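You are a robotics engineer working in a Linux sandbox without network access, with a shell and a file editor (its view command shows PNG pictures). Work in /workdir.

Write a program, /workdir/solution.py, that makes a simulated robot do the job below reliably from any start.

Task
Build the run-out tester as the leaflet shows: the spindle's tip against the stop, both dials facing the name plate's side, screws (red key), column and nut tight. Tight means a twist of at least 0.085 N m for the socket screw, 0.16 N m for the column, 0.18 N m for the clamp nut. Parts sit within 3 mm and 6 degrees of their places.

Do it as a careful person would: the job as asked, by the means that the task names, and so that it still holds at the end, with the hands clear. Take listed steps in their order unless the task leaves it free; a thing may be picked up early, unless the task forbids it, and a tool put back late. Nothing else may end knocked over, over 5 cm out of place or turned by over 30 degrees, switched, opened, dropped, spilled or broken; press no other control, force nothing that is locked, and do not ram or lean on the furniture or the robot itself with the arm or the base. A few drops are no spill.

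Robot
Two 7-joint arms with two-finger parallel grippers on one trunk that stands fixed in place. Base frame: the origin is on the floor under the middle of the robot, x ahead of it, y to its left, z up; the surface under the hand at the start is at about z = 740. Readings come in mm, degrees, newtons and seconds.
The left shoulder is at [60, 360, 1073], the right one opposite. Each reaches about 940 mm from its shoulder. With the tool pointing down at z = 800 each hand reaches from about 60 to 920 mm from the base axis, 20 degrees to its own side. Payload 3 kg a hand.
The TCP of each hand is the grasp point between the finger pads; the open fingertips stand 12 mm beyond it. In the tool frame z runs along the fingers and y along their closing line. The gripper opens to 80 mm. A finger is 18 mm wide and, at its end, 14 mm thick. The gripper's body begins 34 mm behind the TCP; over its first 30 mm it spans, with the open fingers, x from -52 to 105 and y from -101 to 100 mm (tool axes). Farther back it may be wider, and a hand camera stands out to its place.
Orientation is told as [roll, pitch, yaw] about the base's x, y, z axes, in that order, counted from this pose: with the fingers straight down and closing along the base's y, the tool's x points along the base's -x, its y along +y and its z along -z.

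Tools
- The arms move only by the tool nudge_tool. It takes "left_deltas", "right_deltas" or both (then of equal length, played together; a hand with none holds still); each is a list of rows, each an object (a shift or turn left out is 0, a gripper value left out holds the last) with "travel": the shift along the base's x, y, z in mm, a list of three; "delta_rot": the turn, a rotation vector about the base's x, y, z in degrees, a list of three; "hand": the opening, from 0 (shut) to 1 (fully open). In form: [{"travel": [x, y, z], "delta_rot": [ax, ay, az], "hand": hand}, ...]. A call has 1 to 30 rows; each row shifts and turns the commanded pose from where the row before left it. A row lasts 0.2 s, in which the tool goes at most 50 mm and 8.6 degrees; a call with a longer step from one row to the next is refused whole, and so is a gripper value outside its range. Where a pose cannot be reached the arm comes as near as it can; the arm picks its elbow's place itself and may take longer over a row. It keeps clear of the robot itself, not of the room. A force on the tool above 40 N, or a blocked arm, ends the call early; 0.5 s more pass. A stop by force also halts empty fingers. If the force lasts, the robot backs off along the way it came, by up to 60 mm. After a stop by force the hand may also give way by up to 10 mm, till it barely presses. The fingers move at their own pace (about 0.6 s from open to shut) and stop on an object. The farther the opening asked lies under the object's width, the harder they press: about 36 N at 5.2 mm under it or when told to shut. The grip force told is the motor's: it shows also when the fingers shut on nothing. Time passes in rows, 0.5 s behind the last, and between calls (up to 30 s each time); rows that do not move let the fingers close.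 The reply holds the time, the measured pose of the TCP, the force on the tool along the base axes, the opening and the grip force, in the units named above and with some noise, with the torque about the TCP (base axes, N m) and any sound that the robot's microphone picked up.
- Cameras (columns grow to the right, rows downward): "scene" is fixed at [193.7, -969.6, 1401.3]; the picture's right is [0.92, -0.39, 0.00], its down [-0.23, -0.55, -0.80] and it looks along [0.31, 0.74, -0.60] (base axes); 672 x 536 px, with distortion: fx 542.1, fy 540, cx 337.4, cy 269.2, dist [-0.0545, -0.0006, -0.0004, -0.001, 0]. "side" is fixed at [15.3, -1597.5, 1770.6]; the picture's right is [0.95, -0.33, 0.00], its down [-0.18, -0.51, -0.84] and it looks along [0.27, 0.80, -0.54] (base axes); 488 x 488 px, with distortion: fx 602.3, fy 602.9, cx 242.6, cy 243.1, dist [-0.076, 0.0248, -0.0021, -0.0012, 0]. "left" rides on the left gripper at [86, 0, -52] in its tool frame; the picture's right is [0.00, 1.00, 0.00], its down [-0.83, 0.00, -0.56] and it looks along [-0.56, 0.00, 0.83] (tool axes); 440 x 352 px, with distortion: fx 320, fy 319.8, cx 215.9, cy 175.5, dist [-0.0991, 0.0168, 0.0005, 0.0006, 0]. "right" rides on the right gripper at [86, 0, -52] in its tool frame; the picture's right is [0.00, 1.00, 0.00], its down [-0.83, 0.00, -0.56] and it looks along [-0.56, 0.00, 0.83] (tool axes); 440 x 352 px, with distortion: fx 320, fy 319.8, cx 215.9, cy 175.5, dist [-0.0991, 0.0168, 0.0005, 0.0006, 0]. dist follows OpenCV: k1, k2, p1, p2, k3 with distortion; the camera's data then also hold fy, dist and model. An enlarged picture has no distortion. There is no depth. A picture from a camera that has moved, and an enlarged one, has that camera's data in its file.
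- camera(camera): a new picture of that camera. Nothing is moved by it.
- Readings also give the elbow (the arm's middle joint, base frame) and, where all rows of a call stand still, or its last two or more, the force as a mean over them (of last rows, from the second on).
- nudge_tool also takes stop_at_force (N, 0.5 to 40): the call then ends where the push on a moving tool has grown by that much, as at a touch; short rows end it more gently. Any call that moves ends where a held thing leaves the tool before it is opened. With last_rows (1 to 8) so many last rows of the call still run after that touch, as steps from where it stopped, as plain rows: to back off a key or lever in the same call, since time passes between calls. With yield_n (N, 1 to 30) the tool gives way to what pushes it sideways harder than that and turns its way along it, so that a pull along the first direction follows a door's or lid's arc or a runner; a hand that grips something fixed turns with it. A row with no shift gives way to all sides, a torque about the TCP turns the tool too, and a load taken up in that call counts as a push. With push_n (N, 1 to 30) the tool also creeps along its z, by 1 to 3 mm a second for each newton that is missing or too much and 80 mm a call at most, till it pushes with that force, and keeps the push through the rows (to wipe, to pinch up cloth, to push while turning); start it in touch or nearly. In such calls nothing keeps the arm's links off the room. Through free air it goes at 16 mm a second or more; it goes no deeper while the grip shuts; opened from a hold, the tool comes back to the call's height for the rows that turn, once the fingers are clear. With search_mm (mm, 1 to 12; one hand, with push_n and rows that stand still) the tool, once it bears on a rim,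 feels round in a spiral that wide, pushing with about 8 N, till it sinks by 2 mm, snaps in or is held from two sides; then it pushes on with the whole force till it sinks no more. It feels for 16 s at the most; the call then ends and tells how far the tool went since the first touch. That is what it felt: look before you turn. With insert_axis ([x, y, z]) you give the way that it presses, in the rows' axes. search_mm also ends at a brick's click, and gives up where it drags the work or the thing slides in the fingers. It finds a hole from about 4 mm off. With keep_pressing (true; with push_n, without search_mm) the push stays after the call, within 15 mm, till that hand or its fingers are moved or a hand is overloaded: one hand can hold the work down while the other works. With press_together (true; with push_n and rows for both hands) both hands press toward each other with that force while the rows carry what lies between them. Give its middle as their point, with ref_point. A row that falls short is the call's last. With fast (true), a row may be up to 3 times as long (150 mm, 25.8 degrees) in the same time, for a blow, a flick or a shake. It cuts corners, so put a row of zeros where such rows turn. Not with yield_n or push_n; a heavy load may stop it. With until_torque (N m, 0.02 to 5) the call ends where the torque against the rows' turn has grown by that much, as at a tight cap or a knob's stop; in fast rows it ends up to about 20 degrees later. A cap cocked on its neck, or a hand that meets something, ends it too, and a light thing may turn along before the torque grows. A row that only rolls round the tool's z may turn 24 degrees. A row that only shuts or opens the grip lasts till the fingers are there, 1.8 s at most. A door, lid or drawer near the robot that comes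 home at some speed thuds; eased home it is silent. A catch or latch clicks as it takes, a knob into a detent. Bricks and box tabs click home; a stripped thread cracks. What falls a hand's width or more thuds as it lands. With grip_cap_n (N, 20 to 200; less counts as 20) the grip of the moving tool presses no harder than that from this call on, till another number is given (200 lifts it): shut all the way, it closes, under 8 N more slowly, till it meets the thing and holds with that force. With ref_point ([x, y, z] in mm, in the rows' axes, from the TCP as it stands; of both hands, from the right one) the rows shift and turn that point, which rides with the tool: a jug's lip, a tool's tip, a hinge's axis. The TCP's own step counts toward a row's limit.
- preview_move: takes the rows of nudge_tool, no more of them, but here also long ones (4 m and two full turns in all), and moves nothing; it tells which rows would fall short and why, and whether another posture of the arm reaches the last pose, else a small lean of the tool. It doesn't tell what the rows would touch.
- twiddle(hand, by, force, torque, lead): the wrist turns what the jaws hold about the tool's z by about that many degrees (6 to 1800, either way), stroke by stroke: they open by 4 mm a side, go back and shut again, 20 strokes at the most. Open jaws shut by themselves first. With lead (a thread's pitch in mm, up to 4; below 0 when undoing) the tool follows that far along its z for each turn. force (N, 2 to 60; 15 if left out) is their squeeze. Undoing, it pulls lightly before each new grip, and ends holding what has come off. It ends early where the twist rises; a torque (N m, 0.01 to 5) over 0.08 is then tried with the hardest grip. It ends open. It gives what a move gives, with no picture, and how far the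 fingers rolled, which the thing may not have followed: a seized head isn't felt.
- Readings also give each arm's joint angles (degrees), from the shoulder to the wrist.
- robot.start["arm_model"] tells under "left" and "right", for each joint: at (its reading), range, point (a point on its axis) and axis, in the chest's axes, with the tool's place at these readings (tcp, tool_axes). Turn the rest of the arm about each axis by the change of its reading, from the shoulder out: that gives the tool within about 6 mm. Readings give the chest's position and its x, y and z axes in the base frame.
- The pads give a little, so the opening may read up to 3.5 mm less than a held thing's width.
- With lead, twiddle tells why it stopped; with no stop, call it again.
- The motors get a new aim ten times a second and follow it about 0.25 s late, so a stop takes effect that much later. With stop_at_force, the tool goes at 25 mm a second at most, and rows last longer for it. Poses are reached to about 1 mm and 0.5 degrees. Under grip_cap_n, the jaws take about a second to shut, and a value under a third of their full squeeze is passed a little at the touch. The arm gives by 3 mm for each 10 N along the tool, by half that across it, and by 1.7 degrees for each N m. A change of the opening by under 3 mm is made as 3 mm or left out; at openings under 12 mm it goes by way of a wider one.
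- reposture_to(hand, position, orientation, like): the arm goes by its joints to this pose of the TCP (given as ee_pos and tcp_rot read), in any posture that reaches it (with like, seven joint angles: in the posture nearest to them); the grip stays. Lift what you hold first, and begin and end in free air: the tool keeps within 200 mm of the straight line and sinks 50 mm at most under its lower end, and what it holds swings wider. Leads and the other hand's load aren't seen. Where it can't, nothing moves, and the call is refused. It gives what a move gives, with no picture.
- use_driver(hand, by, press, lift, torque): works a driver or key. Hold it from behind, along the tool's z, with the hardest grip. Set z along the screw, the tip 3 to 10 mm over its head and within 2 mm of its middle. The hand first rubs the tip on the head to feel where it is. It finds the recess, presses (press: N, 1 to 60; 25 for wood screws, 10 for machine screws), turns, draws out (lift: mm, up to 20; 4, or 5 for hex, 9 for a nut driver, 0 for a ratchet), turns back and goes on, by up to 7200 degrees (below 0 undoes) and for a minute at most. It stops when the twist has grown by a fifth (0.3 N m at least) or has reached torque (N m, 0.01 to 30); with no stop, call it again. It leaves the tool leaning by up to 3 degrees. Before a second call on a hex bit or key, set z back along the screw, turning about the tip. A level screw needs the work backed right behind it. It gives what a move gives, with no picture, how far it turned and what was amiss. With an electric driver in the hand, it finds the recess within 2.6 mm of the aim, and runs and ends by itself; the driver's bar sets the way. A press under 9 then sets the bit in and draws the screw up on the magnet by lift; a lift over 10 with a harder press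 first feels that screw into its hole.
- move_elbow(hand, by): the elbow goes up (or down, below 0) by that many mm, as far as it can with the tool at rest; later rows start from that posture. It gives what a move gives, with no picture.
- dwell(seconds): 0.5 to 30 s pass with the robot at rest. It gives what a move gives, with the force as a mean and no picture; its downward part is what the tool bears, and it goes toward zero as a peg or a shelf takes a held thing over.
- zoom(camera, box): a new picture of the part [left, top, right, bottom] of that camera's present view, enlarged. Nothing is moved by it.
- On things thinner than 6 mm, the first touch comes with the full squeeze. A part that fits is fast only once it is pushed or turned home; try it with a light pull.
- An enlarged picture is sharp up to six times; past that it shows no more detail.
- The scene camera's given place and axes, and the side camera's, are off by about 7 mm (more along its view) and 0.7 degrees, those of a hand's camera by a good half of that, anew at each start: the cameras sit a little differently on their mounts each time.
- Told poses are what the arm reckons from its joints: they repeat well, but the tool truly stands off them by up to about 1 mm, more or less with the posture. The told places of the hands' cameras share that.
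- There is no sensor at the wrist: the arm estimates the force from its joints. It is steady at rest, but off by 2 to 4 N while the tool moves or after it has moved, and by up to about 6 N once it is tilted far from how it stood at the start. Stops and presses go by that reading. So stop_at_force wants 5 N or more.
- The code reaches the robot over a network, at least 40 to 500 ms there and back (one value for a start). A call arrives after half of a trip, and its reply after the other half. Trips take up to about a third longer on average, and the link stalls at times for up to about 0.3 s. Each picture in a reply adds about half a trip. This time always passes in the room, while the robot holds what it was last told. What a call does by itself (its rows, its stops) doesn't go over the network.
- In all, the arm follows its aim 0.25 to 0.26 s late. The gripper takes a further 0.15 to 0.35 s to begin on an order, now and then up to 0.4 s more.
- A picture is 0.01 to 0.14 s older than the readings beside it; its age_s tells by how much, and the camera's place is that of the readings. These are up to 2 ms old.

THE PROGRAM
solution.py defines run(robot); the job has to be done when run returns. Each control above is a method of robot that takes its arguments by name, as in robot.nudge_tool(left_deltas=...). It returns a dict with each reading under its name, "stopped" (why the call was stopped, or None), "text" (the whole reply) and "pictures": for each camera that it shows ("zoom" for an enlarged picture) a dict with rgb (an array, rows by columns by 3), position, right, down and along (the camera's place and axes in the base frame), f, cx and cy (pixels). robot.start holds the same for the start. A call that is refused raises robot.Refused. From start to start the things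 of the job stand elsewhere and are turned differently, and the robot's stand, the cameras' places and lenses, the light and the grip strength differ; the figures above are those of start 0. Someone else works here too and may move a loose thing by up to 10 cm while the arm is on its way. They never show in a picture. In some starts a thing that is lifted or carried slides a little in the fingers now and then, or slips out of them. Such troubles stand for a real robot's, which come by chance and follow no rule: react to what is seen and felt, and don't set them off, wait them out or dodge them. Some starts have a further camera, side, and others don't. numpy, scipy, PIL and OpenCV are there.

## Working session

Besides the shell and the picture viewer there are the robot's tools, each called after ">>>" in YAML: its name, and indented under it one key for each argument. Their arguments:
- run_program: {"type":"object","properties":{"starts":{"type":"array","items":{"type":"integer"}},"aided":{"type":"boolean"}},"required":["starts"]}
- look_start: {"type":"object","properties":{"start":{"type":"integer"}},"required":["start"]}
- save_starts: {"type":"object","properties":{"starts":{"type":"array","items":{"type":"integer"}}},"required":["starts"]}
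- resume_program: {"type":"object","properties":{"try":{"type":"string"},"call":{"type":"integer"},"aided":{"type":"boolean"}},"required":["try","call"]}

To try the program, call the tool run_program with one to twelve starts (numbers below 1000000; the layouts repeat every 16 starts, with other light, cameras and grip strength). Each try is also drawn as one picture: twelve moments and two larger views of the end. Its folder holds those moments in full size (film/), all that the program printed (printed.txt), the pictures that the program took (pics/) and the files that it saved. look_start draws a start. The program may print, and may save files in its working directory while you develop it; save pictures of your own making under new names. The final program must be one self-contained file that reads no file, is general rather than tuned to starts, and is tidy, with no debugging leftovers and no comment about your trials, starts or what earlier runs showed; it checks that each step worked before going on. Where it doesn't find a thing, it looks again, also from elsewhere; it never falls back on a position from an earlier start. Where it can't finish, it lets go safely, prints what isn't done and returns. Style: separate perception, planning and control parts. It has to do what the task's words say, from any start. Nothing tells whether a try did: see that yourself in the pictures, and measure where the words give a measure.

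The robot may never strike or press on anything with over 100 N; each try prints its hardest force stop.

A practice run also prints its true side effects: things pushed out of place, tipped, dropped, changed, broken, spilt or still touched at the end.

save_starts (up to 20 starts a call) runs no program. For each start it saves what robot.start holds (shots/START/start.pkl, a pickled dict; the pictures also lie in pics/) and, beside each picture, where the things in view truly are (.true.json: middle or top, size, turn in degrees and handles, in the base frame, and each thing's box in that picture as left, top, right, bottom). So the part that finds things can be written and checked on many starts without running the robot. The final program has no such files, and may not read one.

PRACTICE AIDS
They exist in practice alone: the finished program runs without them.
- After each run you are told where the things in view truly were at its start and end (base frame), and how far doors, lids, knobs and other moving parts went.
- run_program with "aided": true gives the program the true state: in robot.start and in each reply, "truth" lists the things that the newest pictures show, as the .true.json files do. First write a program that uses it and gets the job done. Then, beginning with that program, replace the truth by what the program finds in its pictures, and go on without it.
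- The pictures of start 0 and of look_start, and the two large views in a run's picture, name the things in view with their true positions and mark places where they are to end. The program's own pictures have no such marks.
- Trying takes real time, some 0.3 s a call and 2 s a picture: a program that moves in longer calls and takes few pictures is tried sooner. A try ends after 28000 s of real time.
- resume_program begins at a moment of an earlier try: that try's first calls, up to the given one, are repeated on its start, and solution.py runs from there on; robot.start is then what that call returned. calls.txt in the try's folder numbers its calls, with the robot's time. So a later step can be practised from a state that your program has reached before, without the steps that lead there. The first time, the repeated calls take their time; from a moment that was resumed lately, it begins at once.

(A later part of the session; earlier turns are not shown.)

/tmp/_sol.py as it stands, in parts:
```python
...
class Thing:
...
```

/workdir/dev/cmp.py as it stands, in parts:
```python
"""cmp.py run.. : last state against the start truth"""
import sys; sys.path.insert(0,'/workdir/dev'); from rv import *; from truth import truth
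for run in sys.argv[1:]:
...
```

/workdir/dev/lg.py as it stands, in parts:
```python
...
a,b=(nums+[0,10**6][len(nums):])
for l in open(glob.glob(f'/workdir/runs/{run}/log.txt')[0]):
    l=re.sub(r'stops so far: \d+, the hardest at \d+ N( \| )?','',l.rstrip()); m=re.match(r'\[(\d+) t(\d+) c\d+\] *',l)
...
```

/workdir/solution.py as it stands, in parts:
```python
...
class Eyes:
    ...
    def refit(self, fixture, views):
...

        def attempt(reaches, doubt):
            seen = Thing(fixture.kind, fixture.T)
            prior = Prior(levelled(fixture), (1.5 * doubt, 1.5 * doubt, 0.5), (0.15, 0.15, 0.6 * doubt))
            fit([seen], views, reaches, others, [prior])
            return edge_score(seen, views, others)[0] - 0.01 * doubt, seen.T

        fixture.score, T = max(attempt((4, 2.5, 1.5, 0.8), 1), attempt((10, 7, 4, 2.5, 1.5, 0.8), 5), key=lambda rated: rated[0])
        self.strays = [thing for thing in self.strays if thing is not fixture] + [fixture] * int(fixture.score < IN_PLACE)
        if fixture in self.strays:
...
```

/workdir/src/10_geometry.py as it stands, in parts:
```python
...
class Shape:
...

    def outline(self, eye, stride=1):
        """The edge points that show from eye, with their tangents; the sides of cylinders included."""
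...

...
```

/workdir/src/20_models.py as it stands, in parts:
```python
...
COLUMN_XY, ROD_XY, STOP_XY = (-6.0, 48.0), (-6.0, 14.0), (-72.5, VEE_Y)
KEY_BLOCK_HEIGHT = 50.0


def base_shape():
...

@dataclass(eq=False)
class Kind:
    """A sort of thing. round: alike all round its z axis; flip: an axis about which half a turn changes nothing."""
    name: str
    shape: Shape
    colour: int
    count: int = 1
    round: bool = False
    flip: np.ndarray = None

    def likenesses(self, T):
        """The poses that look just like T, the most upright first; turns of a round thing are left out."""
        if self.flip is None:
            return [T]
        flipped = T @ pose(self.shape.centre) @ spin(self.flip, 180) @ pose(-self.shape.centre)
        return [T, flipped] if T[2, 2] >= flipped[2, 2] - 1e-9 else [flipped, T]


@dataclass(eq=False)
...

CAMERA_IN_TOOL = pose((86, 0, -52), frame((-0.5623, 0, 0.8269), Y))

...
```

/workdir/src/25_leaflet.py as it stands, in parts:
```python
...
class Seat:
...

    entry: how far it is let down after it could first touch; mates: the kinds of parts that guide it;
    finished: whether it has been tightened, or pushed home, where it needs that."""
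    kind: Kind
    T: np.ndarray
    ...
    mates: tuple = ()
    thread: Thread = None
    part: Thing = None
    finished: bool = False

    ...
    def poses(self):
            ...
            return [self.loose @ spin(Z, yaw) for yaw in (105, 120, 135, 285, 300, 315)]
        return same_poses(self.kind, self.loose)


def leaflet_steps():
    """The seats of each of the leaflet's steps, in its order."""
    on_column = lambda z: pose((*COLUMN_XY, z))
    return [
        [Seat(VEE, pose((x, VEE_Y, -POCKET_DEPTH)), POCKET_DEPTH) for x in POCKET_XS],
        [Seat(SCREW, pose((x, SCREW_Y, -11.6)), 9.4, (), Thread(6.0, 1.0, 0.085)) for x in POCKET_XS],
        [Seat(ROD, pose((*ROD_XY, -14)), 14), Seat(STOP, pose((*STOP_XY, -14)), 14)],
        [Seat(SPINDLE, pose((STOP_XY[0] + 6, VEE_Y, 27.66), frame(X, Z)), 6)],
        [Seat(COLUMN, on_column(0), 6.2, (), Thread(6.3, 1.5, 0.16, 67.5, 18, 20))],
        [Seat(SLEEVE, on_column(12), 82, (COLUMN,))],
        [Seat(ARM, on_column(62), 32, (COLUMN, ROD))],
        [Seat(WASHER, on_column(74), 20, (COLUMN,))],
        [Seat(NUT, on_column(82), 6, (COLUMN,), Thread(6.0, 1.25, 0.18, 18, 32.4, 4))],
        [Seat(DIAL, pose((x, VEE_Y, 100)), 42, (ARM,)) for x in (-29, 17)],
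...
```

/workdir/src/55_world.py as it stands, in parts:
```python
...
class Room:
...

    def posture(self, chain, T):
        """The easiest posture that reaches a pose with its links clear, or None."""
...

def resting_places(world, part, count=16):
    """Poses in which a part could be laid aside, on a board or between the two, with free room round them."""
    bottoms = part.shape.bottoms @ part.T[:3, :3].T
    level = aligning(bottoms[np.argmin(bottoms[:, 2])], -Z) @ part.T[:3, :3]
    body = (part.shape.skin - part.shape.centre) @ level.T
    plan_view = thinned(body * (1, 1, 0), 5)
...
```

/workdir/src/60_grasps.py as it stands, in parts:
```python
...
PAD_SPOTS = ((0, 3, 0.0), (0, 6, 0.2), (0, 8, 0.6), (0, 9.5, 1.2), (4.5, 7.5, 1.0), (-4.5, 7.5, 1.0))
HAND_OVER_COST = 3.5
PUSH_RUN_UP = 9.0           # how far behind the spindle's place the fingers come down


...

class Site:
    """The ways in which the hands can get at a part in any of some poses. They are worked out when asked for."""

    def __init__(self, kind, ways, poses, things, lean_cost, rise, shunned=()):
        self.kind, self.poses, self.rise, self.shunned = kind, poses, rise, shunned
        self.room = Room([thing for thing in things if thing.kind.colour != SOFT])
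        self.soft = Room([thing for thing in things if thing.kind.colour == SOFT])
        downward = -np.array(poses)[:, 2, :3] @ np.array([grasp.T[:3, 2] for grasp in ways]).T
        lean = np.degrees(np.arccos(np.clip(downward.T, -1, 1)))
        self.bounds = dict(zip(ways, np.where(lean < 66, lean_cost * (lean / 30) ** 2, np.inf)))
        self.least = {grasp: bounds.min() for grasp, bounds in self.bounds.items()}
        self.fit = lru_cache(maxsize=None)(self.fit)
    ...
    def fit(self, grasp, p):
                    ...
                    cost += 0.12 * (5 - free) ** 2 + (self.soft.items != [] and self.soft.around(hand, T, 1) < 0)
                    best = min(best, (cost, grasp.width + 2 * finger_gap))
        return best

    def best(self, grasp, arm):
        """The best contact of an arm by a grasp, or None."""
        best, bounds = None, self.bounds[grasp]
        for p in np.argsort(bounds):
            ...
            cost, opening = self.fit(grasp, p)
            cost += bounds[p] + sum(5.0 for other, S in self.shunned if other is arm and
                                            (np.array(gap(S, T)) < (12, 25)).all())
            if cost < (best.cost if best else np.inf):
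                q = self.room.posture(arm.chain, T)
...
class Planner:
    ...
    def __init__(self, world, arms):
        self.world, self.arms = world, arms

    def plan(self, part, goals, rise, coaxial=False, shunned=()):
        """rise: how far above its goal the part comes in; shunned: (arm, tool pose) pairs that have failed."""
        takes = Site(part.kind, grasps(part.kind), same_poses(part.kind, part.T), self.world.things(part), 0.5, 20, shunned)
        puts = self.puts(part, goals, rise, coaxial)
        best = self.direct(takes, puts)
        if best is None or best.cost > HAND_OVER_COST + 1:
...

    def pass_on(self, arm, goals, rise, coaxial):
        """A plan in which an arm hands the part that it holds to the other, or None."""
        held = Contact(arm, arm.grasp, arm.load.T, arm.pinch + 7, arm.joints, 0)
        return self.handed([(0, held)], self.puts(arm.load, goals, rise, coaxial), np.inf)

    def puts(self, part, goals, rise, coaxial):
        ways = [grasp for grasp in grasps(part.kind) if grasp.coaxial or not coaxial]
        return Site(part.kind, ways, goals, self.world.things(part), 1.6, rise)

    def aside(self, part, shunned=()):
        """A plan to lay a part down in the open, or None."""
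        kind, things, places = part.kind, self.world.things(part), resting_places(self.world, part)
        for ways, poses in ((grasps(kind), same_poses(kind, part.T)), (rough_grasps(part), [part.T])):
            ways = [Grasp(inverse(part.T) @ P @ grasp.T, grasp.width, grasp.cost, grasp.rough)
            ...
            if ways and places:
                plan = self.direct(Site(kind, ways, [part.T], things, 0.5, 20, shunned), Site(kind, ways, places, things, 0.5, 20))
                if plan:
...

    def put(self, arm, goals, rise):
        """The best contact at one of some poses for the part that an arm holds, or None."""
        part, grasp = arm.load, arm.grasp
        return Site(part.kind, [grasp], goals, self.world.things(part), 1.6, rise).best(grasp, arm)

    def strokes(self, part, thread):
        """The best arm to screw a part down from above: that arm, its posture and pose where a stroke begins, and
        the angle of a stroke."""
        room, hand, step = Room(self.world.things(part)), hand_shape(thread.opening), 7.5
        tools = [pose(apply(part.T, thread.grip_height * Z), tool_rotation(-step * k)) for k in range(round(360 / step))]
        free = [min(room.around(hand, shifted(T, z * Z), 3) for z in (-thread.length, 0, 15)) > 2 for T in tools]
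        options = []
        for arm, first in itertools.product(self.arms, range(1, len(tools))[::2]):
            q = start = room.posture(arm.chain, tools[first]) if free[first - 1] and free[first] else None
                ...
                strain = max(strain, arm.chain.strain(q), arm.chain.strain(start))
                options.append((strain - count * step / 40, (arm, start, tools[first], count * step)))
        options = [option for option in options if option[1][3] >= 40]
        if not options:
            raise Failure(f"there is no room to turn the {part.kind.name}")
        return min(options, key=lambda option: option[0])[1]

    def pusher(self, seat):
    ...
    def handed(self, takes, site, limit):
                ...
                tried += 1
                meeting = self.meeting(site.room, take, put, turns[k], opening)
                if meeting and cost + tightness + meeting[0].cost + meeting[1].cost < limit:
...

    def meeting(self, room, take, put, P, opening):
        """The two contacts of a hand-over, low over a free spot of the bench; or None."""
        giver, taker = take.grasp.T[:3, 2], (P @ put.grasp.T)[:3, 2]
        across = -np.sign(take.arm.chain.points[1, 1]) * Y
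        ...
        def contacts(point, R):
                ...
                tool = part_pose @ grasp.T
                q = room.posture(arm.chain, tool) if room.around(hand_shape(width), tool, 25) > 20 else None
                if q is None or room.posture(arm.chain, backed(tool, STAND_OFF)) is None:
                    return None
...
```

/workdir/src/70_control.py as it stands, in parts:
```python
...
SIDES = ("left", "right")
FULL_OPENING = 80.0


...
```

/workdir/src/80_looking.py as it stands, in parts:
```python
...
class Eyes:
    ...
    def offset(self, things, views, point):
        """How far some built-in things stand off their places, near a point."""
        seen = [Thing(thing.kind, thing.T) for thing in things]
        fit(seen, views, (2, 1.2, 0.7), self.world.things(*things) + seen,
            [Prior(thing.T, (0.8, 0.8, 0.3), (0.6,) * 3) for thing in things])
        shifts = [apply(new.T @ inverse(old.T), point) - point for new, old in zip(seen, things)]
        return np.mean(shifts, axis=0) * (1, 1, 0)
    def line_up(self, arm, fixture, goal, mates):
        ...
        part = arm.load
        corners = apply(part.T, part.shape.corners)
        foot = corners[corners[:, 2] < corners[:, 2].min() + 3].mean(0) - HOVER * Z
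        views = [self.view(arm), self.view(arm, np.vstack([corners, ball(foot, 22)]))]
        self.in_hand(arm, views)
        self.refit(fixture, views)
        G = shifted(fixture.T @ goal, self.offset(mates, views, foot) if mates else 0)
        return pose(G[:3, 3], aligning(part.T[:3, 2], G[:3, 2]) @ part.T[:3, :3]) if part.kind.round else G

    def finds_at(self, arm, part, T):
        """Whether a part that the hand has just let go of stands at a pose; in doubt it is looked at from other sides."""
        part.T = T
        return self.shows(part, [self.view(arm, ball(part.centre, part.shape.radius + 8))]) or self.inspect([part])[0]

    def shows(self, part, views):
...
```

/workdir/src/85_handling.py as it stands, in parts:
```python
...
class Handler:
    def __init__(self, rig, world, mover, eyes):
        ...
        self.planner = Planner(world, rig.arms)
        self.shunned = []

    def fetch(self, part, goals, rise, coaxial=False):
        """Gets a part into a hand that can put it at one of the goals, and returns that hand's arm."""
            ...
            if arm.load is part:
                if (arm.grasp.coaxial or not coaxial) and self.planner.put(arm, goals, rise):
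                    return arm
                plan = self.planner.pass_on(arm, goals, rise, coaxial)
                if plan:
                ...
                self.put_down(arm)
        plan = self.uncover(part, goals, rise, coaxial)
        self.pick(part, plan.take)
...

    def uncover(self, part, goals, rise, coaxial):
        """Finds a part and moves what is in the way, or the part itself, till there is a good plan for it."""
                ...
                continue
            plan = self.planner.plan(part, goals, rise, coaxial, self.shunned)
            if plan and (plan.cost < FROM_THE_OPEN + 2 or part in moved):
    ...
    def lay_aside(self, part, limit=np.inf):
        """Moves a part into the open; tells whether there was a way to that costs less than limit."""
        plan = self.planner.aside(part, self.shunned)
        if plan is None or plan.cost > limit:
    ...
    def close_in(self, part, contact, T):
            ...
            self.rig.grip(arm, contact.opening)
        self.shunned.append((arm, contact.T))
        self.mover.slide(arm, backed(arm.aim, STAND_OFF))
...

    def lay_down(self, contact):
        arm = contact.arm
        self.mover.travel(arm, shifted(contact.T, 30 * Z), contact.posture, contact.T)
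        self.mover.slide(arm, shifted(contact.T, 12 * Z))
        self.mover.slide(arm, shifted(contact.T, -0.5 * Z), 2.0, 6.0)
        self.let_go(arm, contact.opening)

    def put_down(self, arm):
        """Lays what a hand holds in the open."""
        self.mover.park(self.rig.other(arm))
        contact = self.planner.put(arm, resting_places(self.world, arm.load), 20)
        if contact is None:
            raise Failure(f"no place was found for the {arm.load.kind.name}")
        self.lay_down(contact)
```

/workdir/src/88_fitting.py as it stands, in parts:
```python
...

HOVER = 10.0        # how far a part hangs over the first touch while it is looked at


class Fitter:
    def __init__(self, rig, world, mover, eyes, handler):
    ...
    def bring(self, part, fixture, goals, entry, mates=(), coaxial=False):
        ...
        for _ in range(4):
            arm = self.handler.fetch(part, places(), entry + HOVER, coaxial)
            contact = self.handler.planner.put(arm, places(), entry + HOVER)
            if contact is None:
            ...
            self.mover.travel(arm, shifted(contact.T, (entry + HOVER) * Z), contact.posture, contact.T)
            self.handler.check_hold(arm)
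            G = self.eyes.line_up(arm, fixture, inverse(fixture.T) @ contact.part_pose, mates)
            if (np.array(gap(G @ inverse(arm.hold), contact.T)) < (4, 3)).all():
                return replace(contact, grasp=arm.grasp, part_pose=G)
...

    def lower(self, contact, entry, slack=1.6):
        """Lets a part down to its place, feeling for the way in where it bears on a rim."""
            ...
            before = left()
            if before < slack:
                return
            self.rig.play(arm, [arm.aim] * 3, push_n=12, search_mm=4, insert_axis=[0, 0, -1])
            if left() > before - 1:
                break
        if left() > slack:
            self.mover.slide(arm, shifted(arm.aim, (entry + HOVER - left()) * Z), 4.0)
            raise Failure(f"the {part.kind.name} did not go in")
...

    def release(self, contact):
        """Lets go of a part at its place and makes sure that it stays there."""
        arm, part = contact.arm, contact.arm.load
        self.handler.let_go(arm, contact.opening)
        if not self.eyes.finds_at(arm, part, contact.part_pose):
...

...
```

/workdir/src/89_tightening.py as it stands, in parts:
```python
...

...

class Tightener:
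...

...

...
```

```bash
cd /workdir && python dev/mkworlds.py 2>&1 | grep -v "^  " | tr ';' '\n' | tail -20; python dev/lg.py 026_start6 594 722 | cut -c1-220 | grep -v "refit\|gripped"
```

```text
1 True ['leaflet', 'rag'] []
 2 True ['leaflet', 'rag'] []
 

3 True ['leaflet', 'rag'] []
 4 True ['leaflet', 'rag'] []
 

5 True ['leaflet'] []
 6 True ['leaflet', 'rag'] []
 7 True ['leaflet', 'rag'] []
 8 True ['leaflet', 'rag'] []
 9 True ['leaflet', 'rag'] []
 10 True ['leaflet', 'rag'] []
 11 True ['leaflet', 'rag'] []
 12 True ['leaflet', 'rag'] []
 13 True ['leaflet', 'rag'] []
 14 False [] []
 15 False [] []
 
594 shows sleeve True 0.65 rate 0.31
594 ===== put gauge arm
598 confirm gauge arm True 1.33 None [424.8, -262.5, 766.0] z[-0.0, 0.0, 1.0] yaw179
598 plan gauge arm 1.9 r w32 o44 lean0 c0.5 G[0.0, 0.0, 12.0] | r w32 o44 lean0 c0.0 G[0.0, 0.0, 12.0]
602 sight 1.18 [-0.1 0.3 -0.3] 0.1
607 in_hand 0.68 [-0.6, 0.1, 0.3] [ 0. 0.4 -0.1]
613 in_hand 0.65 [-0.4, -0.2, 0.3] [ 0.1 -0.1 -0.1]
613 offset [-0.96 -0.55 0. ]
616 lowered [0.1 0.4 0.8] [-0.2 0. 0.4] F [-0.8 0. 2. ]
620 shows gauge arm True 0.30 rate 0.04
620 ===== put washer
626 confirm washer True 1.44 None [369.7, -133.9, 744.0] z[-0.0, -0.0, 1.0] yaw-43
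626 plan washer 1.4 r w28 o40 lean0 c0.3 G[0.0, 0.0, -4.0] | r w28 o40 lean0 c0.1 G[0.0, 0.0, -4.0]
631 sight 1.38 [ 0.2 0.2 -0.9] 1.1
636 in_hand 0.70 [-0.4, 0.0, -0.0] [ 0. -1.5 0. ]
642 in_hand 0.67 [-0.2, -0.1, 0.2] [ 0.1 -0.2 0. ]
642 offset [-0.17 0.46 0. ]
645 lowered [ 0.6 -0.1 0.8] [-0.1 0.2 -0. ] F [ 0.9 -0.1 3.1]
649 shows washer True 0.78 rate -0.22
649 ===== put clamp nut
653 confirm clamp nut True 0.84 None [387.6, -387.6, 760.0] z[-0.0, -0.0, 1.0] yaw-153
653 plan clamp nut 1.4 r w32 o44 lean0 c1.4 G[0.0, 0.0, 16.0] | r w32 o44 lean0 c0.0 G[0.0, 0.0, 16.0]
658 sight 1.31 [ 0.1 1.5 -1.2] 0.5
663 in_hand 0.68 [0.3, -0.0, -0.5] [-0. -1.6 -0. ]
668 in_hand 0.58 [-0.1, -0.3, 0.1] [ 0.1 -0.1 -0. ]
668 offset [0.67 1.46 0. ]
671 r 6 {'force': 8.0} F [0.1, 0.0, 1.7] Tz 0.02 w 30.8 z 870.6 yaw 80 :: stopped in row 5 : FORCE;
672 r 3 {'push_n': 12, 'search_mm': 4} F [-0.1, -0.7, 1.6] Tz 0.14 w 30.8 z 866.6 yaw 80 :: the right tool went since the first touch: [-0.7, -1.2, -3.9] | stopped in row
673 r 3 {'push_n': 12, 'search_mm': 4} F [1.0, 0.1, 1.7] Tz 0.04 w 30.8 z 866.5 yaw 80 :: the right tool went since the first touch: [0.0, -0.1, -0.1] | stopped in row 3 
674 ! lower the clamp nut did not go in
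674 ! put the clamp nut did not go in
674 ===== put clamp nut
678 in_hand 0.58 [0.1, 0.2, -0.1] [ 0. -0.4 0. ]
678 offset [-0.45 -0.47 -0. ]
681 r 5 {'force': 8.0} F [-0.2, -0.1, 0.8] Tz 0.18 w 30.8 z 866.7 yaw 65 :: stopped in row 5 : FORCE;
682 r 3 {'push_n': 12, 'search_mm': 4} F [0.7, -0.3, 1.5] Tz 0.04 w 30.6 z 866.7 yaw 64 :: the right tool went since the first touch: [0.1, 0.1, 0.1] | stopped in row 3 :
683 ! lower the clamp nut did not go in
683 ! put the clamp nut did not go in
691 ===== put clamp nut
697 confirm clamp nut True 0.94 None [610.7, 136.9, 750.0] z[-0.0, -0.0, 1.0] yaw-128
697 plan clamp nut 0.0 l w32 o44 lean0 c0.0 G[0.0, 0.0, 16.0] | l w32 o44 lean1 c0.0 G[0.0, 0.0, 16.0]
702 sight 1.11 [ 0.4 0.3 -1.4] 0.4
707 in_hand 0.48 [0.2, 0.0, 0.9] [ 0. 3. -0.]
713 in_hand 0.58 [-0.6, 0.0, 0.6] [ 0. 0.6 -0. ]
713 offset [-0.13 0.42 0. ]
716 l 6 {'force': 8.0} F [-1.1, 0.2, -1.0] Tz -0.01 w 30.4 z 872.9 yaw -100 :: stopped in row 6 : FORCE;
717 l 3 {'push_n': 12, 'search_mm': 4} F [-2.8, 1.4, 1.4] Tz -0.02 w 30.4 z 868.1 yaw -100 :: the left tool went since the first touch: [-0.2, 1.2, -4.5] | stopped in row
717 lowered [-0. 1.1 1.1] [ 0. 0.3 -0.1] F [-2.8 1.4 1.4]
722 shows clamp nut True 0.73 rate 0.12
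722 ===== finish clamp nut
722 strokes right 120.0
```

```bash
cd /workdir && cat > /tmp/t4.py <<'E'
import sys; sys.path.insert(0,'/workdir/dev'); from rv import *
R=records('026_start6')
for name,z,a,b in (('gauge arm',62,620,620),('washer',74,649,649),('washer',74,667,668),('gauge arm',62,641,642),('gauge arm',62,727,728),('gauge arm',62,801,802),('gauge arm',62,819,820)):
    ds=between(R,a,b)
    if not ds: continue
    w=world_of(ds[-1]); vs=[view_of(d) for d in ds]; p=part(w,name); B=w.base.T; pv=pose((-6,34,62)); out=[]
    for ang in (0,3.6,7.2):
        T=B@pv@spin(X,ang)@inverse(pv)@pose((*COLUMN_XY,z)); th=Thing(p.kind,T); o=w.things(p)
        fit([th],vs,(3,2,1.2),o,[Prior(T,(1,)*3,(2,)*3)]); L=inverse(B)@th.T
        out.append(f'{ang}: {edge_score(th,vs,o)[0]:.2f} {np.round(unlike(p.kind,th.T,T),1)} {(L[:3,3]-(*COLUMN_XY,z)).round(1)} {rotvec(L[:3,:3]).round(1)}')
    print(name,a,*out,sep='\n   ')
E
python /tmp/t4.py
```

```text
gauge arm
   620
   0: 0.42 [1.8 2.5] [ 0.6 -1.3  1.6] [2.3 0.9 0.2]
   3.6: 0.40 [1.4 0.7] [ 0.8 -1.   1.4] [ 4.1 -0.4  0.3]
   7.2: 0.64 [0.9 0.4] [ 0.7 -0.1  1.8] [ 7.4 -0.   0.3]
washer
   649
   0: 0.78 [3.  4.8] [0.  0.6 3. ] [4.8 0.  0. ]
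   3.6: 0.78 [2.7 1.5] [0.  0.7 3.1] [5.1 0.  0. ]
   7.2: 0.79 [3.  1.9] [0.  0.8 3.2] [ 5.3 -0.  -0. ]
washer
   667
   0: 0.70 [3.2 5. ] [-0.3  0.9  3.1] [5.  0.3 0. ]
   3.6: 0.69 [2.9 1.7] [-0.2  1.1  3.2] [5.3 0.3 0. ]
   7.2: 0.65 [3.8 2.2] [-0.   1.6  3.7] [ 7.5 -2.1 -0.1]
gauge arm
   641
   0: 0.37 [2.2 1.3] [0.6 1.5 0.7] [-0.9  0.9  0.2]
   3.6: 0.54 [1.6 1.2] [ 0.6 -1.1  2.2] [4.7 0.5 0.1]
   7.2: 0.64 [1.1 0.3] [ 0.7 -0.6  2.3] [ 7.4 -0.   0.3]
gauge arm
   727
   0: 0.30 [2.7 3.6] [ 1.9 -0.1 -1.2] [ 2.5  1.3 -2.4]
   3.6: 0.54 [2.8 3.7] [ 1.1 -1.5  0.9] [ 7.3 -0.2 -0.3]
   7.2: 0.55 [2.  0.4] [ 1.2 -1.5  0.8] [ 7.2 -0.2 -0.3]
gauge arm
   819
   0: 0.54 [1.3 3.9] [ 1.2 -0.8 -0.3] [ 0.5  0.  -3.9]
   3.6: 0.54 [1.1 4.9] [ 1.2 -0.8 -0.3] [ 0.5  0.  -3.9]
   7.2: 0.32 [1.1 3.7] [ 0.6 -0.4  0.9] [ 4.  -0.8 -1.7]
```

```bash
cd /workdir && cat > /tmp/t5.py <<'E'
import sys; sys.path.insert(0,'/workdir/dev'); from rv import *
import re
ims=[]
for st in range(48,62):
    run=f'0{30+(st>54)}_start{st}'; R=records(run); L=open(f'runs/{run}/log.txt').read().split('\n'); prev=0
    for l in L:
        m=re.match(r'\[(\d+) t\d+ c\d+\] (confirm|survey) ?(\w+)?',l)
        if not m: continue
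        n=int(m[1])
        if m[3]=='dial':
            ds=between(R,prev+1,n); nx=between(R,n+1,n+30)[0]; w=world_of(nx); views=[view_of(d) for d in ds[1:]]
            c=np.array(eval(re.search(r'(\[[-\d., ]+\]) z',l)[1])); p=min([p for p in w.parts if p.kind is DIAL and p.T is not None],key=lambda p:np.linalg.norm(p.centre-c))
            ev=evid(w,views,p); a=ev.settle(DIAL,p.T)[0]; b=ev.settle(DIAL,p.T@spin(Z,180))[0]
            im=draw(views[0],[],crop=(p.T[:3,3],32),size=150); cv2.putText(im,f'{st} {-p.T[2,1]:+.1f}',(2,12),0,0.45,(255,255,0)); cv2.putText(im,f'{a:.2f} {b:.2f}',(2,146),0,0.45,(255,255,0)); ims.append(im)
        prev=n
grid(ims,7)
E
python /tmp/t5.py
```

```text
(no output)
```

View /tmp/m.png

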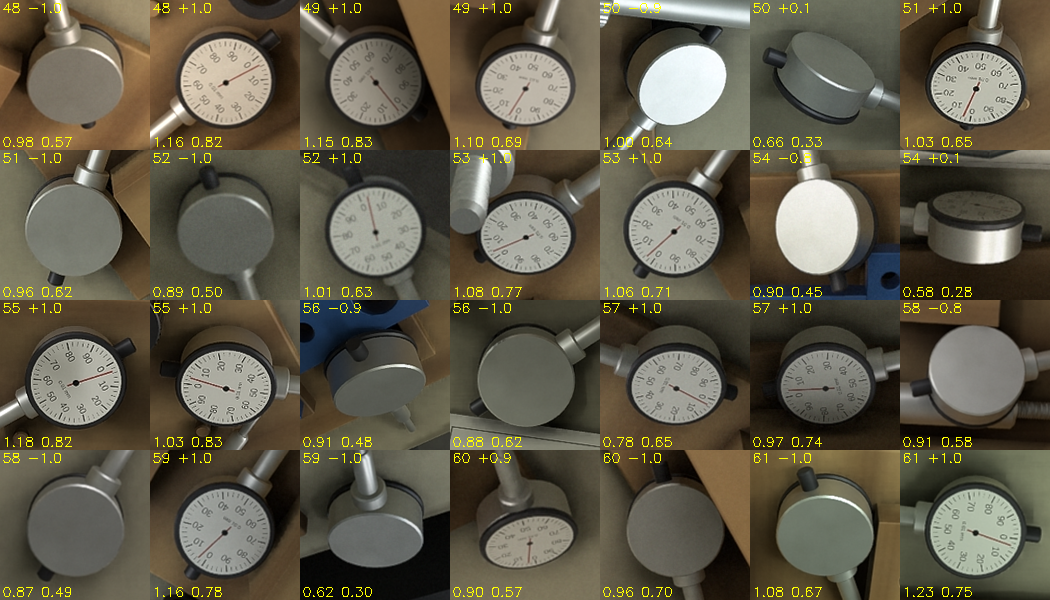

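```bash
cd /workdir && python - <<'E'
import sys; sys.path.insert(0,'dev'); from edit import sub
sub('src/25_leaflet.py',
('''    entry: how far it is let down after it could first touch; mates: the kinds of parts that guide it;
    finished: whether it has been tightened, or pushed home, where it needs that."""''',
'''    entry: how far it is let down after it could first touch; mates: the kinds of parts that guide it;
    sag: how it leans under the gauge arm's weight till the nut is tight;
    finished: whether it has been tightened, or pushed home, where it needs that."""'''),
('''    thread: Thread = None
    part: Thing = None''','''    thread: Thread = None
    sag: np.ndarray = None
    part: Thing = None'''),
('''        return same_poses(self.kind, self.loose)

''','''        return same_poses(self.kind, self.loose)

    def rests(self, T):
        """The poses in which the part may stay when it is let go of at T."""
        return [T] if self.sag is None else [self.T @ self.sag @ inverse(self.T) @ T, T]


# The kind of part that shuts another in.
CAPTOR = {VEE: SCREW, ROD: ARM, SPINDLE: DIAL, COLUMN: SLEEVE, SLEEVE: ARM, ARM: WASHER, WASHER: NUT}

'''),
("[Seat(ARM, on_column(62), 32, (COLUMN, ROD))]","[Seat(ARM, on_column(62), 32, (COLUMN, ROD), sag=pose(1.75 * Z, turn(X, 7.2)))]"),
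("[Seat(WASHER, on_column(74), 20, (COLUMN,))]","[Seat(WASHER, on_column(74), 20, (COLUMN,), sag=pose((0, 0.8, 3.1), turn(X, 5.2)))]"),
("on_column(82), 6, (COLUMN,), Thread(6.0, 1.25,","on_column(82), 4.7, (COLUMN,), Thread(7.3, 1.25,"))

sub('src/20_models.py',
('''KEY_BLOCK_HEIGHT = 50.0
''','''KEY_BLOCK_HEIGHT = 50.0
ARM_HEAD, ARM_HEAD_WIDTH = (0.0, -70.0, 6.0), 72.0      # the gauge arm's cross piece, which carries the dials
'''))

sub('src/10_geometry.py',
('''    def outline(self, eye, stride=1):''','''    def foot(self, T):
        """The middle of what is lowest of the shape at a pose."""
        corners = apply(T, self.corners)
        return corners[corners[:, 2] < corners[:, 2].min() + 3].mean(0)

    def outline(self, eye, stride=1):'''))

sub('src/55_world.py',
('''    def posture(self, chain, T):''','''    def hides(self, point, eye):
        low, high = np.minimum(point, eye), np.maximum(point, eye)
        return any(shape.hides(apply(back, [point]), apply(back, eye), 1.0)[0] for shape, back, _ in self.near(low, high))

    def posture(self, chain, T):'''),
('''def resting_places(world, part, count=16):
    """Poses in which a part could be laid aside, on a board or between the two, with free room round them."""
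    bottoms = part.shape.bottoms @ part.T[:3, :3].T
    level = aligning(bottoms[np.argmin(bottoms[:, 2])], -Z) @ part.T[:3, :3]
''','''def at_rest(shape, R):
    """The rotation nearest to R in which a shape can lie."""
    bottoms = shape.bottoms @ R.T
    return aligning(bottoms[np.argmin(bottoms[:, 2])], -Z) @ R


def resting_places(world, part, level, count=16):
    """Poses in which a part, turned as level, could be laid on a board or between the two with free room round it."""
'''))

sub('src/60_grasps.py',
('''HAND_OVER_COST = 3.5
''','''HAND_OVER_COST = 3.5
HOVER = 10.0                # how far a part hangs over the first touch while it is looked at
'''),
('''    """The ways in which the hands can get at a part in any of some poses. They are worked out when asked for."""

    def __init__(self, kind, ways, poses, things, lean_cost, rise, shunned=()):
        self.kind, self.poses, self.rise, self.shunned = kind, poses, rise, shunned
''','''    """The ways in which the hands can get at a part in any of some poses. They are worked out when asked for.

    With entry, the part is let down that far into its place, and the camera should see the mouth at a slant."""

    def __init__(self, kind, ways, poses, things, entry=None, shunned=()):
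        self.kind, self.poses, self.entry, self.shunned = kind, poses, entry, shunned
        self.rise = 20 if entry is None else entry + HOVER
'''),
('''        self.bounds = dict(zip(ways, np.where(lean < 66, lean_cost * (lean / 30) ** 2, np.inf)))
''','''        bounds = np.where(lean < 66, (0.5 if entry is None else 1.6) * (lean / 30) ** 2, np.inf)
        if entry is not None:
            self.mouths = np.array([kind.shape.foot(P) for P in poses]) + entry * Z
            cameras = np.array([(grasp.T @ CAMERA_IN_TOOL)[:, 3] for grasp in ways])
            eyes = np.einsum("pij,wj->wpi", np.array(poses)[:, :3], cameras) + self.rise * Z
            slant = np.degrees(np.arcsin(unit(eyes - self.mouths)[..., 2]))
            bounds += (np.maximum(40 - slant, 0) / 14) ** 2 + (np.maximum(slant - 65, 0) / 10) ** 2
        self.bounds = dict(zip(ways, bounds))
'''),
('''                    best = min(best, (cost, grasp.width + 2 * finger_gap))
        return best
''','''                    best = min(best, (cost, grasp.width + 2 * finger_gap))
        if best[1] and self.entry is not None and \\
                self.room.hides(self.mouths[p] + 2 * Z, apply(T, CAMERA_IN_TOOL[:3, 3]) + self.rise * Z):
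            return best[0] + 3, best[1]
        return best
'''),
('''    def plan(self, part, goals, rise, coaxial=False, shunned=()):
        """rise: how far above its goal the part comes in; shunned: (arm, tool pose) pairs that have failed."""
        takes = Site(part.kind, grasps(part.kind), same_poses(part.kind, part.T), self.world.things(part), 0.5, 20, shunned)
        puts = self.puts(part, goals, rise, coaxial)
''','''    def plan(self, part, goals, entry, coaxial=False):
        """The best plan, or None. coaxial: the tool has to be in line with the part when it is put in."""
        takes = Site(part.kind, grasps(part.kind), same_poses(part.kind, part.T), self.world.things(part), shunned=self.shunned)
        puts = self.puts(part, goals, entry, coaxial)
'''),
('''        self.world, self.arms = world, arms
''','''        self.world, self.arms = world, arms
        self.shunned = []       # pairs of an arm and a tool pose that have failed
'''),
("def pass_on(self, arm, goals, rise, coaxial):","def pass_on(self, arm, goals, entry, coaxial):"),
("self.puts(arm.load, goals, rise, coaxial), np.inf)","self.puts(arm.load, goals, entry, coaxial), np.inf)"),
("def puts(self, part, goals, rise, coaxial):","def puts(self, part, goals, entry, coaxial):"),
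("return Site(part.kind, ways, goals, self.world.things(part), 1.6, rise)\n","return Site(part.kind, ways, goals, self.world.things(part), entry)\n"),
('''    def aside(self, part, shunned=()):
        """A plan to lay a part down in the open, or None."""
        kind, things, places = part.kind, self.world.things(part), resting_places(self.world, part)
''','''    def aside(self, part):
        """A plan to lay a part down in the open, or None."""
        kind, things = part.kind, self.world.things(part)
        places = resting_places(self.world, part, at_rest(part.shape, part.T[:3, :3]))
'''),
("Site(kind, ways, [part.T], things, 0.5, 20, shunned), Site(kind, ways, places, things, 0.5, 20))","Site(kind, ways, [part.T], things, shunned=self.shunned), Site(kind, ways, places, things))"),
('''    def put(self, arm, goals, rise):
        """The best contact at one of some poses for the part that an arm holds, or None."""
        part, grasp = arm.load, arm.grasp
        return Site(part.kind, [grasp], goals, self.world.things(part), 1.6, rise).best(grasp, arm)

    def strokes(self, part, thread):
        """The best arm to screw a part down from above: that arm, its posture and pose where a stroke begins, and
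        the angle of a stroke."""
        room, hand, step = Room(self.world.things(part)), hand_shape(thread.opening), 7.5
''','''    def put(self, arm, goals, entry=None):
        """The best contact at one of some poses for the part that an arm holds, or None."""
        part, grasp = arm.load, arm.grasp
        return Site(part.kind, [grasp], goals, self.world.things(part), entry).best(grasp, arm) if goals else None

    def strokes(self, part, thread, helper=None):
        """The best strokes to screw a part down from above, with the other hand at the contact helper; or None."""
        things, hand, step = self.world.things(part), hand_shape(thread.opening), 7.5
        room = Room(things) if helper is None else \\
            Room(things + [Thing(hand_kind(FULL_OPENING), helper.T)], helper.arm.chain.links(helper.posture))
        arms = [arm for arm in self.arms if helper is None or arm is not helper.arm]
        needed = 2 if helper is None else 4
'''),
('''        free = [min(room.around(hand, shifted(T, z * Z), 3) for z in (-thread.length, 0, 15)) > 2 for T in tools]
        options = []
        for arm, first in itertools.product(self.arms, range(1, len(tools))[::2]):''','''        free = [all(room.around(hand, shifted(T, z * Z), 5) > needed for z in (-thread.length, 0, 15)) for T in tools]
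        options = []
        for arm, first in itertools.product(arms, range(1, len(tools))[::2]):'''),
('''                options.append((strain - count * step / 40, (arm, start, tools[first], count * step)))
        options = [option for option in options if option[1][3] >= 40]
        if not options:
            raise Failure(f"there is no room to turn the {part.kind.name}")
        return min(options, key=lambda option: option[0])[1]
''','''                options.append(Strokes(strain - count * step / 40, arm, start, tools[first], count * step, helper))
        return min((option for option in options if option.span >= 40), key=lambda option: option.cost, default=None)

    def steadied_strokes(self, nut, thread, gauge_seat):
        """The best strokes for the nut while the gauge arm's head lies between the jaws of the other hand; or None."""
        P, options = self.world.base.T @ gauge_seat.T, []
        room = Room(self.world.things(gauge_seat.part))
        for lean, side in itertools.product((50, 60, 70, 78), (1, -1)):
            approach = turn(X, lean) @ -Z
            grasp = Grasp(backed(pose(ARM_HEAD - 2 * Z, frame(approach, np.cross(side * X, approach))), 5), ARM_HEAD_WIDTH, 0)
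            if all(room.around(hand_shape(FULL_OPENING), backed(P @ grasp.T, d), 6) > 5 for d in (0, 15, 30, STAND_OFF)):
                for arm in self.arms:
                    q = room.posture(arm.chain, P @ grasp.T)
                    if q is not None and room.posture(arm.chain, backed(P @ grasp.T, STAND_OFF)) is not None:
                        cost = arm.chain.strain(q) + shunning(self.shunned, arm, P @ grasp.T)
                        options.append(self.strokes(nut, thread, Contact(arm, grasp, P, FULL_OPENING, q, cost)))
        return min((option for option in options if option and option.helper.cost < 5),
                   key=lambda option: option.cost + option.helper.cost, default=None)
'''),
('''            cost += bounds[p] + sum(5.0 for other, S in self.shunned if other is arm and
                                            (np.array(gap(S, T)) < (12, 25)).all())
''','''            cost += bounds[p] + shunning(self.shunned, arm, T)
'''),
('''class Site:
''','''@dataclass
class Strokes:
    """An arm turns a part by span degrees at a time, from a pose and posture on; helper: where the other hand is."""
    cost: float
    arm: object
    posture: np.ndarray
    start: np.ndarray
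    span: float
    helper: Contact


def shunning(shunned, arm, T):
    """The cost of trying again what has failed."""
    return sum(5.0 for other, S in shunned if other is arm and (np.array(gap(S, T)) < (12, 25)).all())


class Site:
'''),
("meeting = self.meeting(site.room, take, put, turns[k], opening)","meeting = self.meeting(site, take, put, turns[k], opening)"),
('''    def meeting(self, room, take, put, P, opening):
        """The two contacts of a hand-over, low over a free spot of the bench; or None."""
''','''    def meeting(self, site, take, put, P, opening):
        """The two contacts of a hand-over, low over a free spot of the bench; or None."""
        room = site.room
'''),
('''                q = room.posture(arm.chain, tool) if room.around(hand_shape(width), tool, 25) > 20 else None
''','''                free = min(each.around(hand_shape(width), tool, 25) for each in (room, site.soft))
                q = room.posture(arm.chain, tool) if free > 20 else None
'''))
sub('src/70_control.py',('''FULL_OPENING = 80.0
''',''))
sub('src/20_models.py',('''CAMERA_IN_TOOL =''','''FULL_OPENING = 80.0
CAMERA_IN_TOOL ='''))

sub('src/80_looking.py',
('''        seen = [Thing(thing.kind, thing.T) for thing in things]
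        fit(seen, views, (2, 1.2, 0.7), self.world.things(*things) + seen,
            [Prior(thing.T, (0.8, 0.8, 0.3), (0.6,) * 3) for thing in things])
        shifts =''','''        def attempt(reaches, doubt):
            seen = [Thing(thing.kind, thing.T) for thing in things]
            others = self.world.things(*things) + seen
            fit(seen, views, reaches, others, [Prior(thing.T, (0.8 * doubt, 0.8 * doubt, 0.3), (0.6, 0.6, 0.6 * doubt)) for thing in things])
            return np.mean([edge_score(thing, views, others)[0] for thing in seen]) - 0.02 * doubt, seen

        seen = max(attempt((2, 1.2, 0.7), 1), attempt((5, 3, 2, 1.2, 0.7), 4), key=lambda rated: rated[0])[1]
        shifts ='''),
('''        corners = apply(part.T, part.shape.corners)
        foot = corners[corners[:, 2] < corners[:, 2].min() + 3].mean(0) - HOVER * Z
        views = [self.view(arm), self.view(arm, np.vstack([corners, ball(foot, 22)]))]
''','''        mouth = part.shape.foot(part.T) - HOVER * Z
        views = [self.view(arm), self.view(arm, np.vstack([apply(part.T, part.shape.corners), ball(mouth, 22)]))]
'''),
("self.offset(mates, views, foot)","self.offset(mates, views, mouth)"),
('''    def finds_at(self, arm, part, T):
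        """Whether a part that the hand has just let go of stands at a pose; in doubt it is looked at from other sides."""
        part.T = T
        return self.shows(part, [self.view(arm, ball(part.centre, part.shape.radius + 8))]) or self.inspect([part])[0]
''','''    def finds_at(self, arm, part, poses):
        """Whether a part that the hand has just let go of stands at one of some poses; in doubt it is inspected."""
        views = [self.view(arm, ball(apply(poses[0], part.shape.centre), part.shape.radius + 8))]
        for part.T in poses:
            if self.shows(part, views):
                return True
        part.T = poses[0]
        return self.inspect([part])[0]
'''))

sub('src/85_handling.py',
('''        self.shunned = []

    def fetch(self, part, goals, rise, coaxial=False):''','''
    def fetch(self, part, goals, entry, coaxial=False):'''),
("self.planner.put(arm, goals, rise):","self.planner.put(arm, goals, entry):"),
("self.planner.pass_on(arm, goals, rise, coaxial)","self.planner.pass_on(arm, goals, entry, coaxial)"),
("plan = self.uncover(part, goals, rise, coaxial)","plan = self.uncover(part, goals, entry, coaxial)"),
("def uncover(self, part, goals, rise, coaxial):","def uncover(self, part, goals, entry, coaxial):"),
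("self.planner.plan(part, goals, rise, coaxial, self.shunned)","self.planner.plan(part, goals, entry, coaxial)"),
("self.planner.aside(part, self.shunned)","self.planner.aside(part)"),
("        self.shunned.append(","        self.planner.shunned.append("),
('''    def lay_down(self, contact):
        arm = contact.arm
        self.mover.travel(arm, shifted(contact.T, 30 * Z), contact.posture, contact.T)
        self.mover.slide(arm, shifted(contact.T, 12 * Z))
        self.mover.slide(arm, shifted(contact.T, -0.5 * Z), 2.0, 6.0)
''','''    def lay_down(self, contact, depth=0.5):
        """Comes down to a contact, and at most by depth beyond it, till the part or a finger touches; lets go there."""
        arm = contact.arm
        self.mover.travel(arm, shifted(contact.T, 30 * Z), contact.posture, contact.T)
        self.mover.slide(arm, shifted(contact.T, 12 * Z))
        self.mover.slide(arm, shifted(contact.T, -depth * Z), 2.0, 6.0)
'''),
('''        """Lays what a hand holds in the open."""
        self.mover.park(self.rig.other(arm))
        contact = self.planner.put(arm, resting_places(self.world, arm.load), 20)
        if contact is None:
            raise Failure(f"no place was found for the {arm.load.kind.name}")
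        self.lay_down(contact)
''','''        """Lays what a hand holds in the open: if need be with the fingers straight down, however the part then lies."""
        part, R = arm.load, arm.load.T[:3, :3]
        upright = aligning(arm.T[:3, 2], -Z) @ R
        self.mover.park(self.rig.other(arm))
        for level, lift in ((at_rest(part.shape, R), 0), (at_rest(part.shape, upright), 0), (upright, 13)):
            contact = self.planner.put(arm, [shifted(T, lift * Z) for T in resting_places(self.world, part, level)])
            if contact:
                return self.lay_down(contact, lift + 0.5)
        raise Failure(f"no place was found for the {part.kind.name}")
'''))

sub('src/88_fitting.py',
('''HOVER = 10.0        # how far a part hangs over the first touch while it is looked at


''',''),
("self.handler.fetch(part, places(), entry + HOVER, coaxial)","self.handler.fetch(part, places(), entry, coaxial)"),
("self.handler.planner.put(arm, places(), entry + HOVER)","self.handler.planner.put(arm, places(), entry)"),
('''            if (np.array(gap(G @ inverse(arm.hold), contact.T)) < (4, 3)).all():''','''            aimed = shifted(contact.T, (G - fixture.T @ goal)[:3, 3])
            if (np.array(gap(G @ inverse(arm.hold), aimed)) < (4, 3)).all():'''),
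('''            G = self.eyes.line_up(arm, fixture, inverse(fixture.T) @ contact.part_pose, mates)
''','''            goal = inverse(fixture.T) @ contact.part_pose
            G = self.eyes.line_up(arm, fixture, goal, mates)
'''),
("def lower(self, contact, entry, slack=1.6):","def lower(self, contact, entry):"),
('''            if before < slack:
                return
''','''            if before < 1.2:
                break
'''),
('''        if left() > slack:
''','''        if not -2.5 < left() < min(entry / 2, 3) or np.linalg.norm((part.T - contact.part_pose)[:2, 3]) > 3.5:
'''),
('''    def release(self, contact):
        """Lets go of a part at its place and makes sure that it stays there."""
        arm, part = contact.arm, contact.arm.load
        self.handler.let_go(arm, contact.opening)
        if not self.eyes.finds_at(arm, part, contact.part_pose):
''','''    def release(self, contact, seat=None):
        """Lets go of a part at its place and makes sure that it stays there."""
        arm, part, B = contact.arm, contact.arm.load, self.world.base.T
        rests = [B @ T for T in seat.rests(inverse(B) @ contact.part_pose)] if seat else [contact.part_pose]
        self.handler.let_go(arm, contact.opening)
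        if not self.eyes.finds_at(arm, part, rests):
'''))

sub('src/89_tightening.py',
("SEATED = 1.5 ","SEATED = 2.2 "),
('''    def turn_down(self, seat):
        """Screws the column or the nut down between the fingers, stroke by stroke, and tightens it."""
        part, thread, base = seat.part, seat.thread, self.world.base
        arm, posture, start, span = self.planner.strokes(part, thread)
        self.mover.park(self.rig.other(arm))
        self.rig.grip(arm, thread.opening)
        self.mover.travel(arm, backed(start, STAND_OFF), posture, start)
''','''    def tighten(self, seat, gauge_seat):
        """Tightens the column or the nut by hand. The nut would drag the gauge arm round, so the other hand holds that."""
        plan = seat.kind is NUT and self.planner.steadied_strokes(seat.part, seat.thread, gauge_seat)
        plan = plan or self.planner.strokes(seat.part, seat.thread)
        if plan is None:
            raise Failure(f"there is no room to turn the {seat.kind.name}")
        if plan.helper is None:
            self.mover.park(self.rig.other(plan.arm))
            return self.turn_down(seat, plan)
        helper = plan.helper.arm
        self.planner.shunned.append((helper, plan.helper.T))
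        self.mover.park(plan.arm)
        self.rig.grip(helper, FULL_OPENING)
        self.mover.travel(helper, backed(plan.helper.T, STAND_OFF), plan.helper.posture, plan.helper.T)
        try:
            self.straddle(plan.helper, gauge_seat)
            self.turn_down(seat, plan)
        finally:
            self.handler.let_go(helper, FULL_OPENING)

    def straddle(self, contact, gauge_seat):
        """Takes the gauge arm's head between the jaws and brings it to the middle, with just so much play that it can rise."""
        arm, base = contact.arm, self.world.base
        views = [self.eyes.view(arm)]
        self.eyes.refit(base, views)
        T = base.T @ gauge_seat.T @ contact.grasp.T
        across = T[:3, 1] * (T[:3, 1] @ self.eyes.offset([gauge_seat.part], views, T[:3, 3]))
        self.mover.slide(arm, shifted(backed(T, 28), across))
        if not self.mover.slide(arm, shifted(T, across), 4.0, 8.0):
            raise Failure("the fingers did not get round the gauge arm")
        self.mover.slide(arm, shifted(arm.aim, (T - arm.T)[:3, 3]), 1.0)
        self.rig.grip(arm, ARM_HEAD_WIDTH + 1)

    def turn_down(self, seat, plan):
        """Screws a part down between the fingers, stroke by stroke, till it is tight."""
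        part, thread, arm, start, span = seat.part, seat.thread, plan.arm, plan.start, plan.span
        self.rig.grip(arm, thread.opening)
        self.mover.travel(arm, backed(start, STAND_OFF), plan.posture, start)
'''),
("        self.planner = fitter.handler.planner\n","        self.handler, self.planner = fitter.handler, fitter.handler.planner\n"),
("self.fitter.handler.check_hold(arm)","self.handler.check_hold(arm)"),
("self.fitter.handler.let_go(arm, thread.opening)","self.handler.let_go(arm, thread.opening)"))
E
grep -n "hand_kind(" src/*.py | head; cat dev/edit.py
```

```text
src/20_models.py:163:    return hand_kind(round(opening)).shape
src/20_models.py:167:def hand_kind(opening):
src/60_grasps.py:248:            Room(things + [Thing(hand_kind(FULL_OPENING), helper.T)], helper.arm.chain.links(helper.posture))
src/60_grasps.py:422:    return Room([Thing(hand_kind(opening), pose(2 * TABLE_Z * Z))])
src/70_control.py:40:        return Thing(hand_kind(round(self.width)), self.T)
def sub(p,*pairs):
    s=open(p).read()
    for a,b in pairs:
        assert s.count(a)==1,(p,s.count(a),a)
        s=s.replace(a,b)
    open(p,'w').write(s)
```

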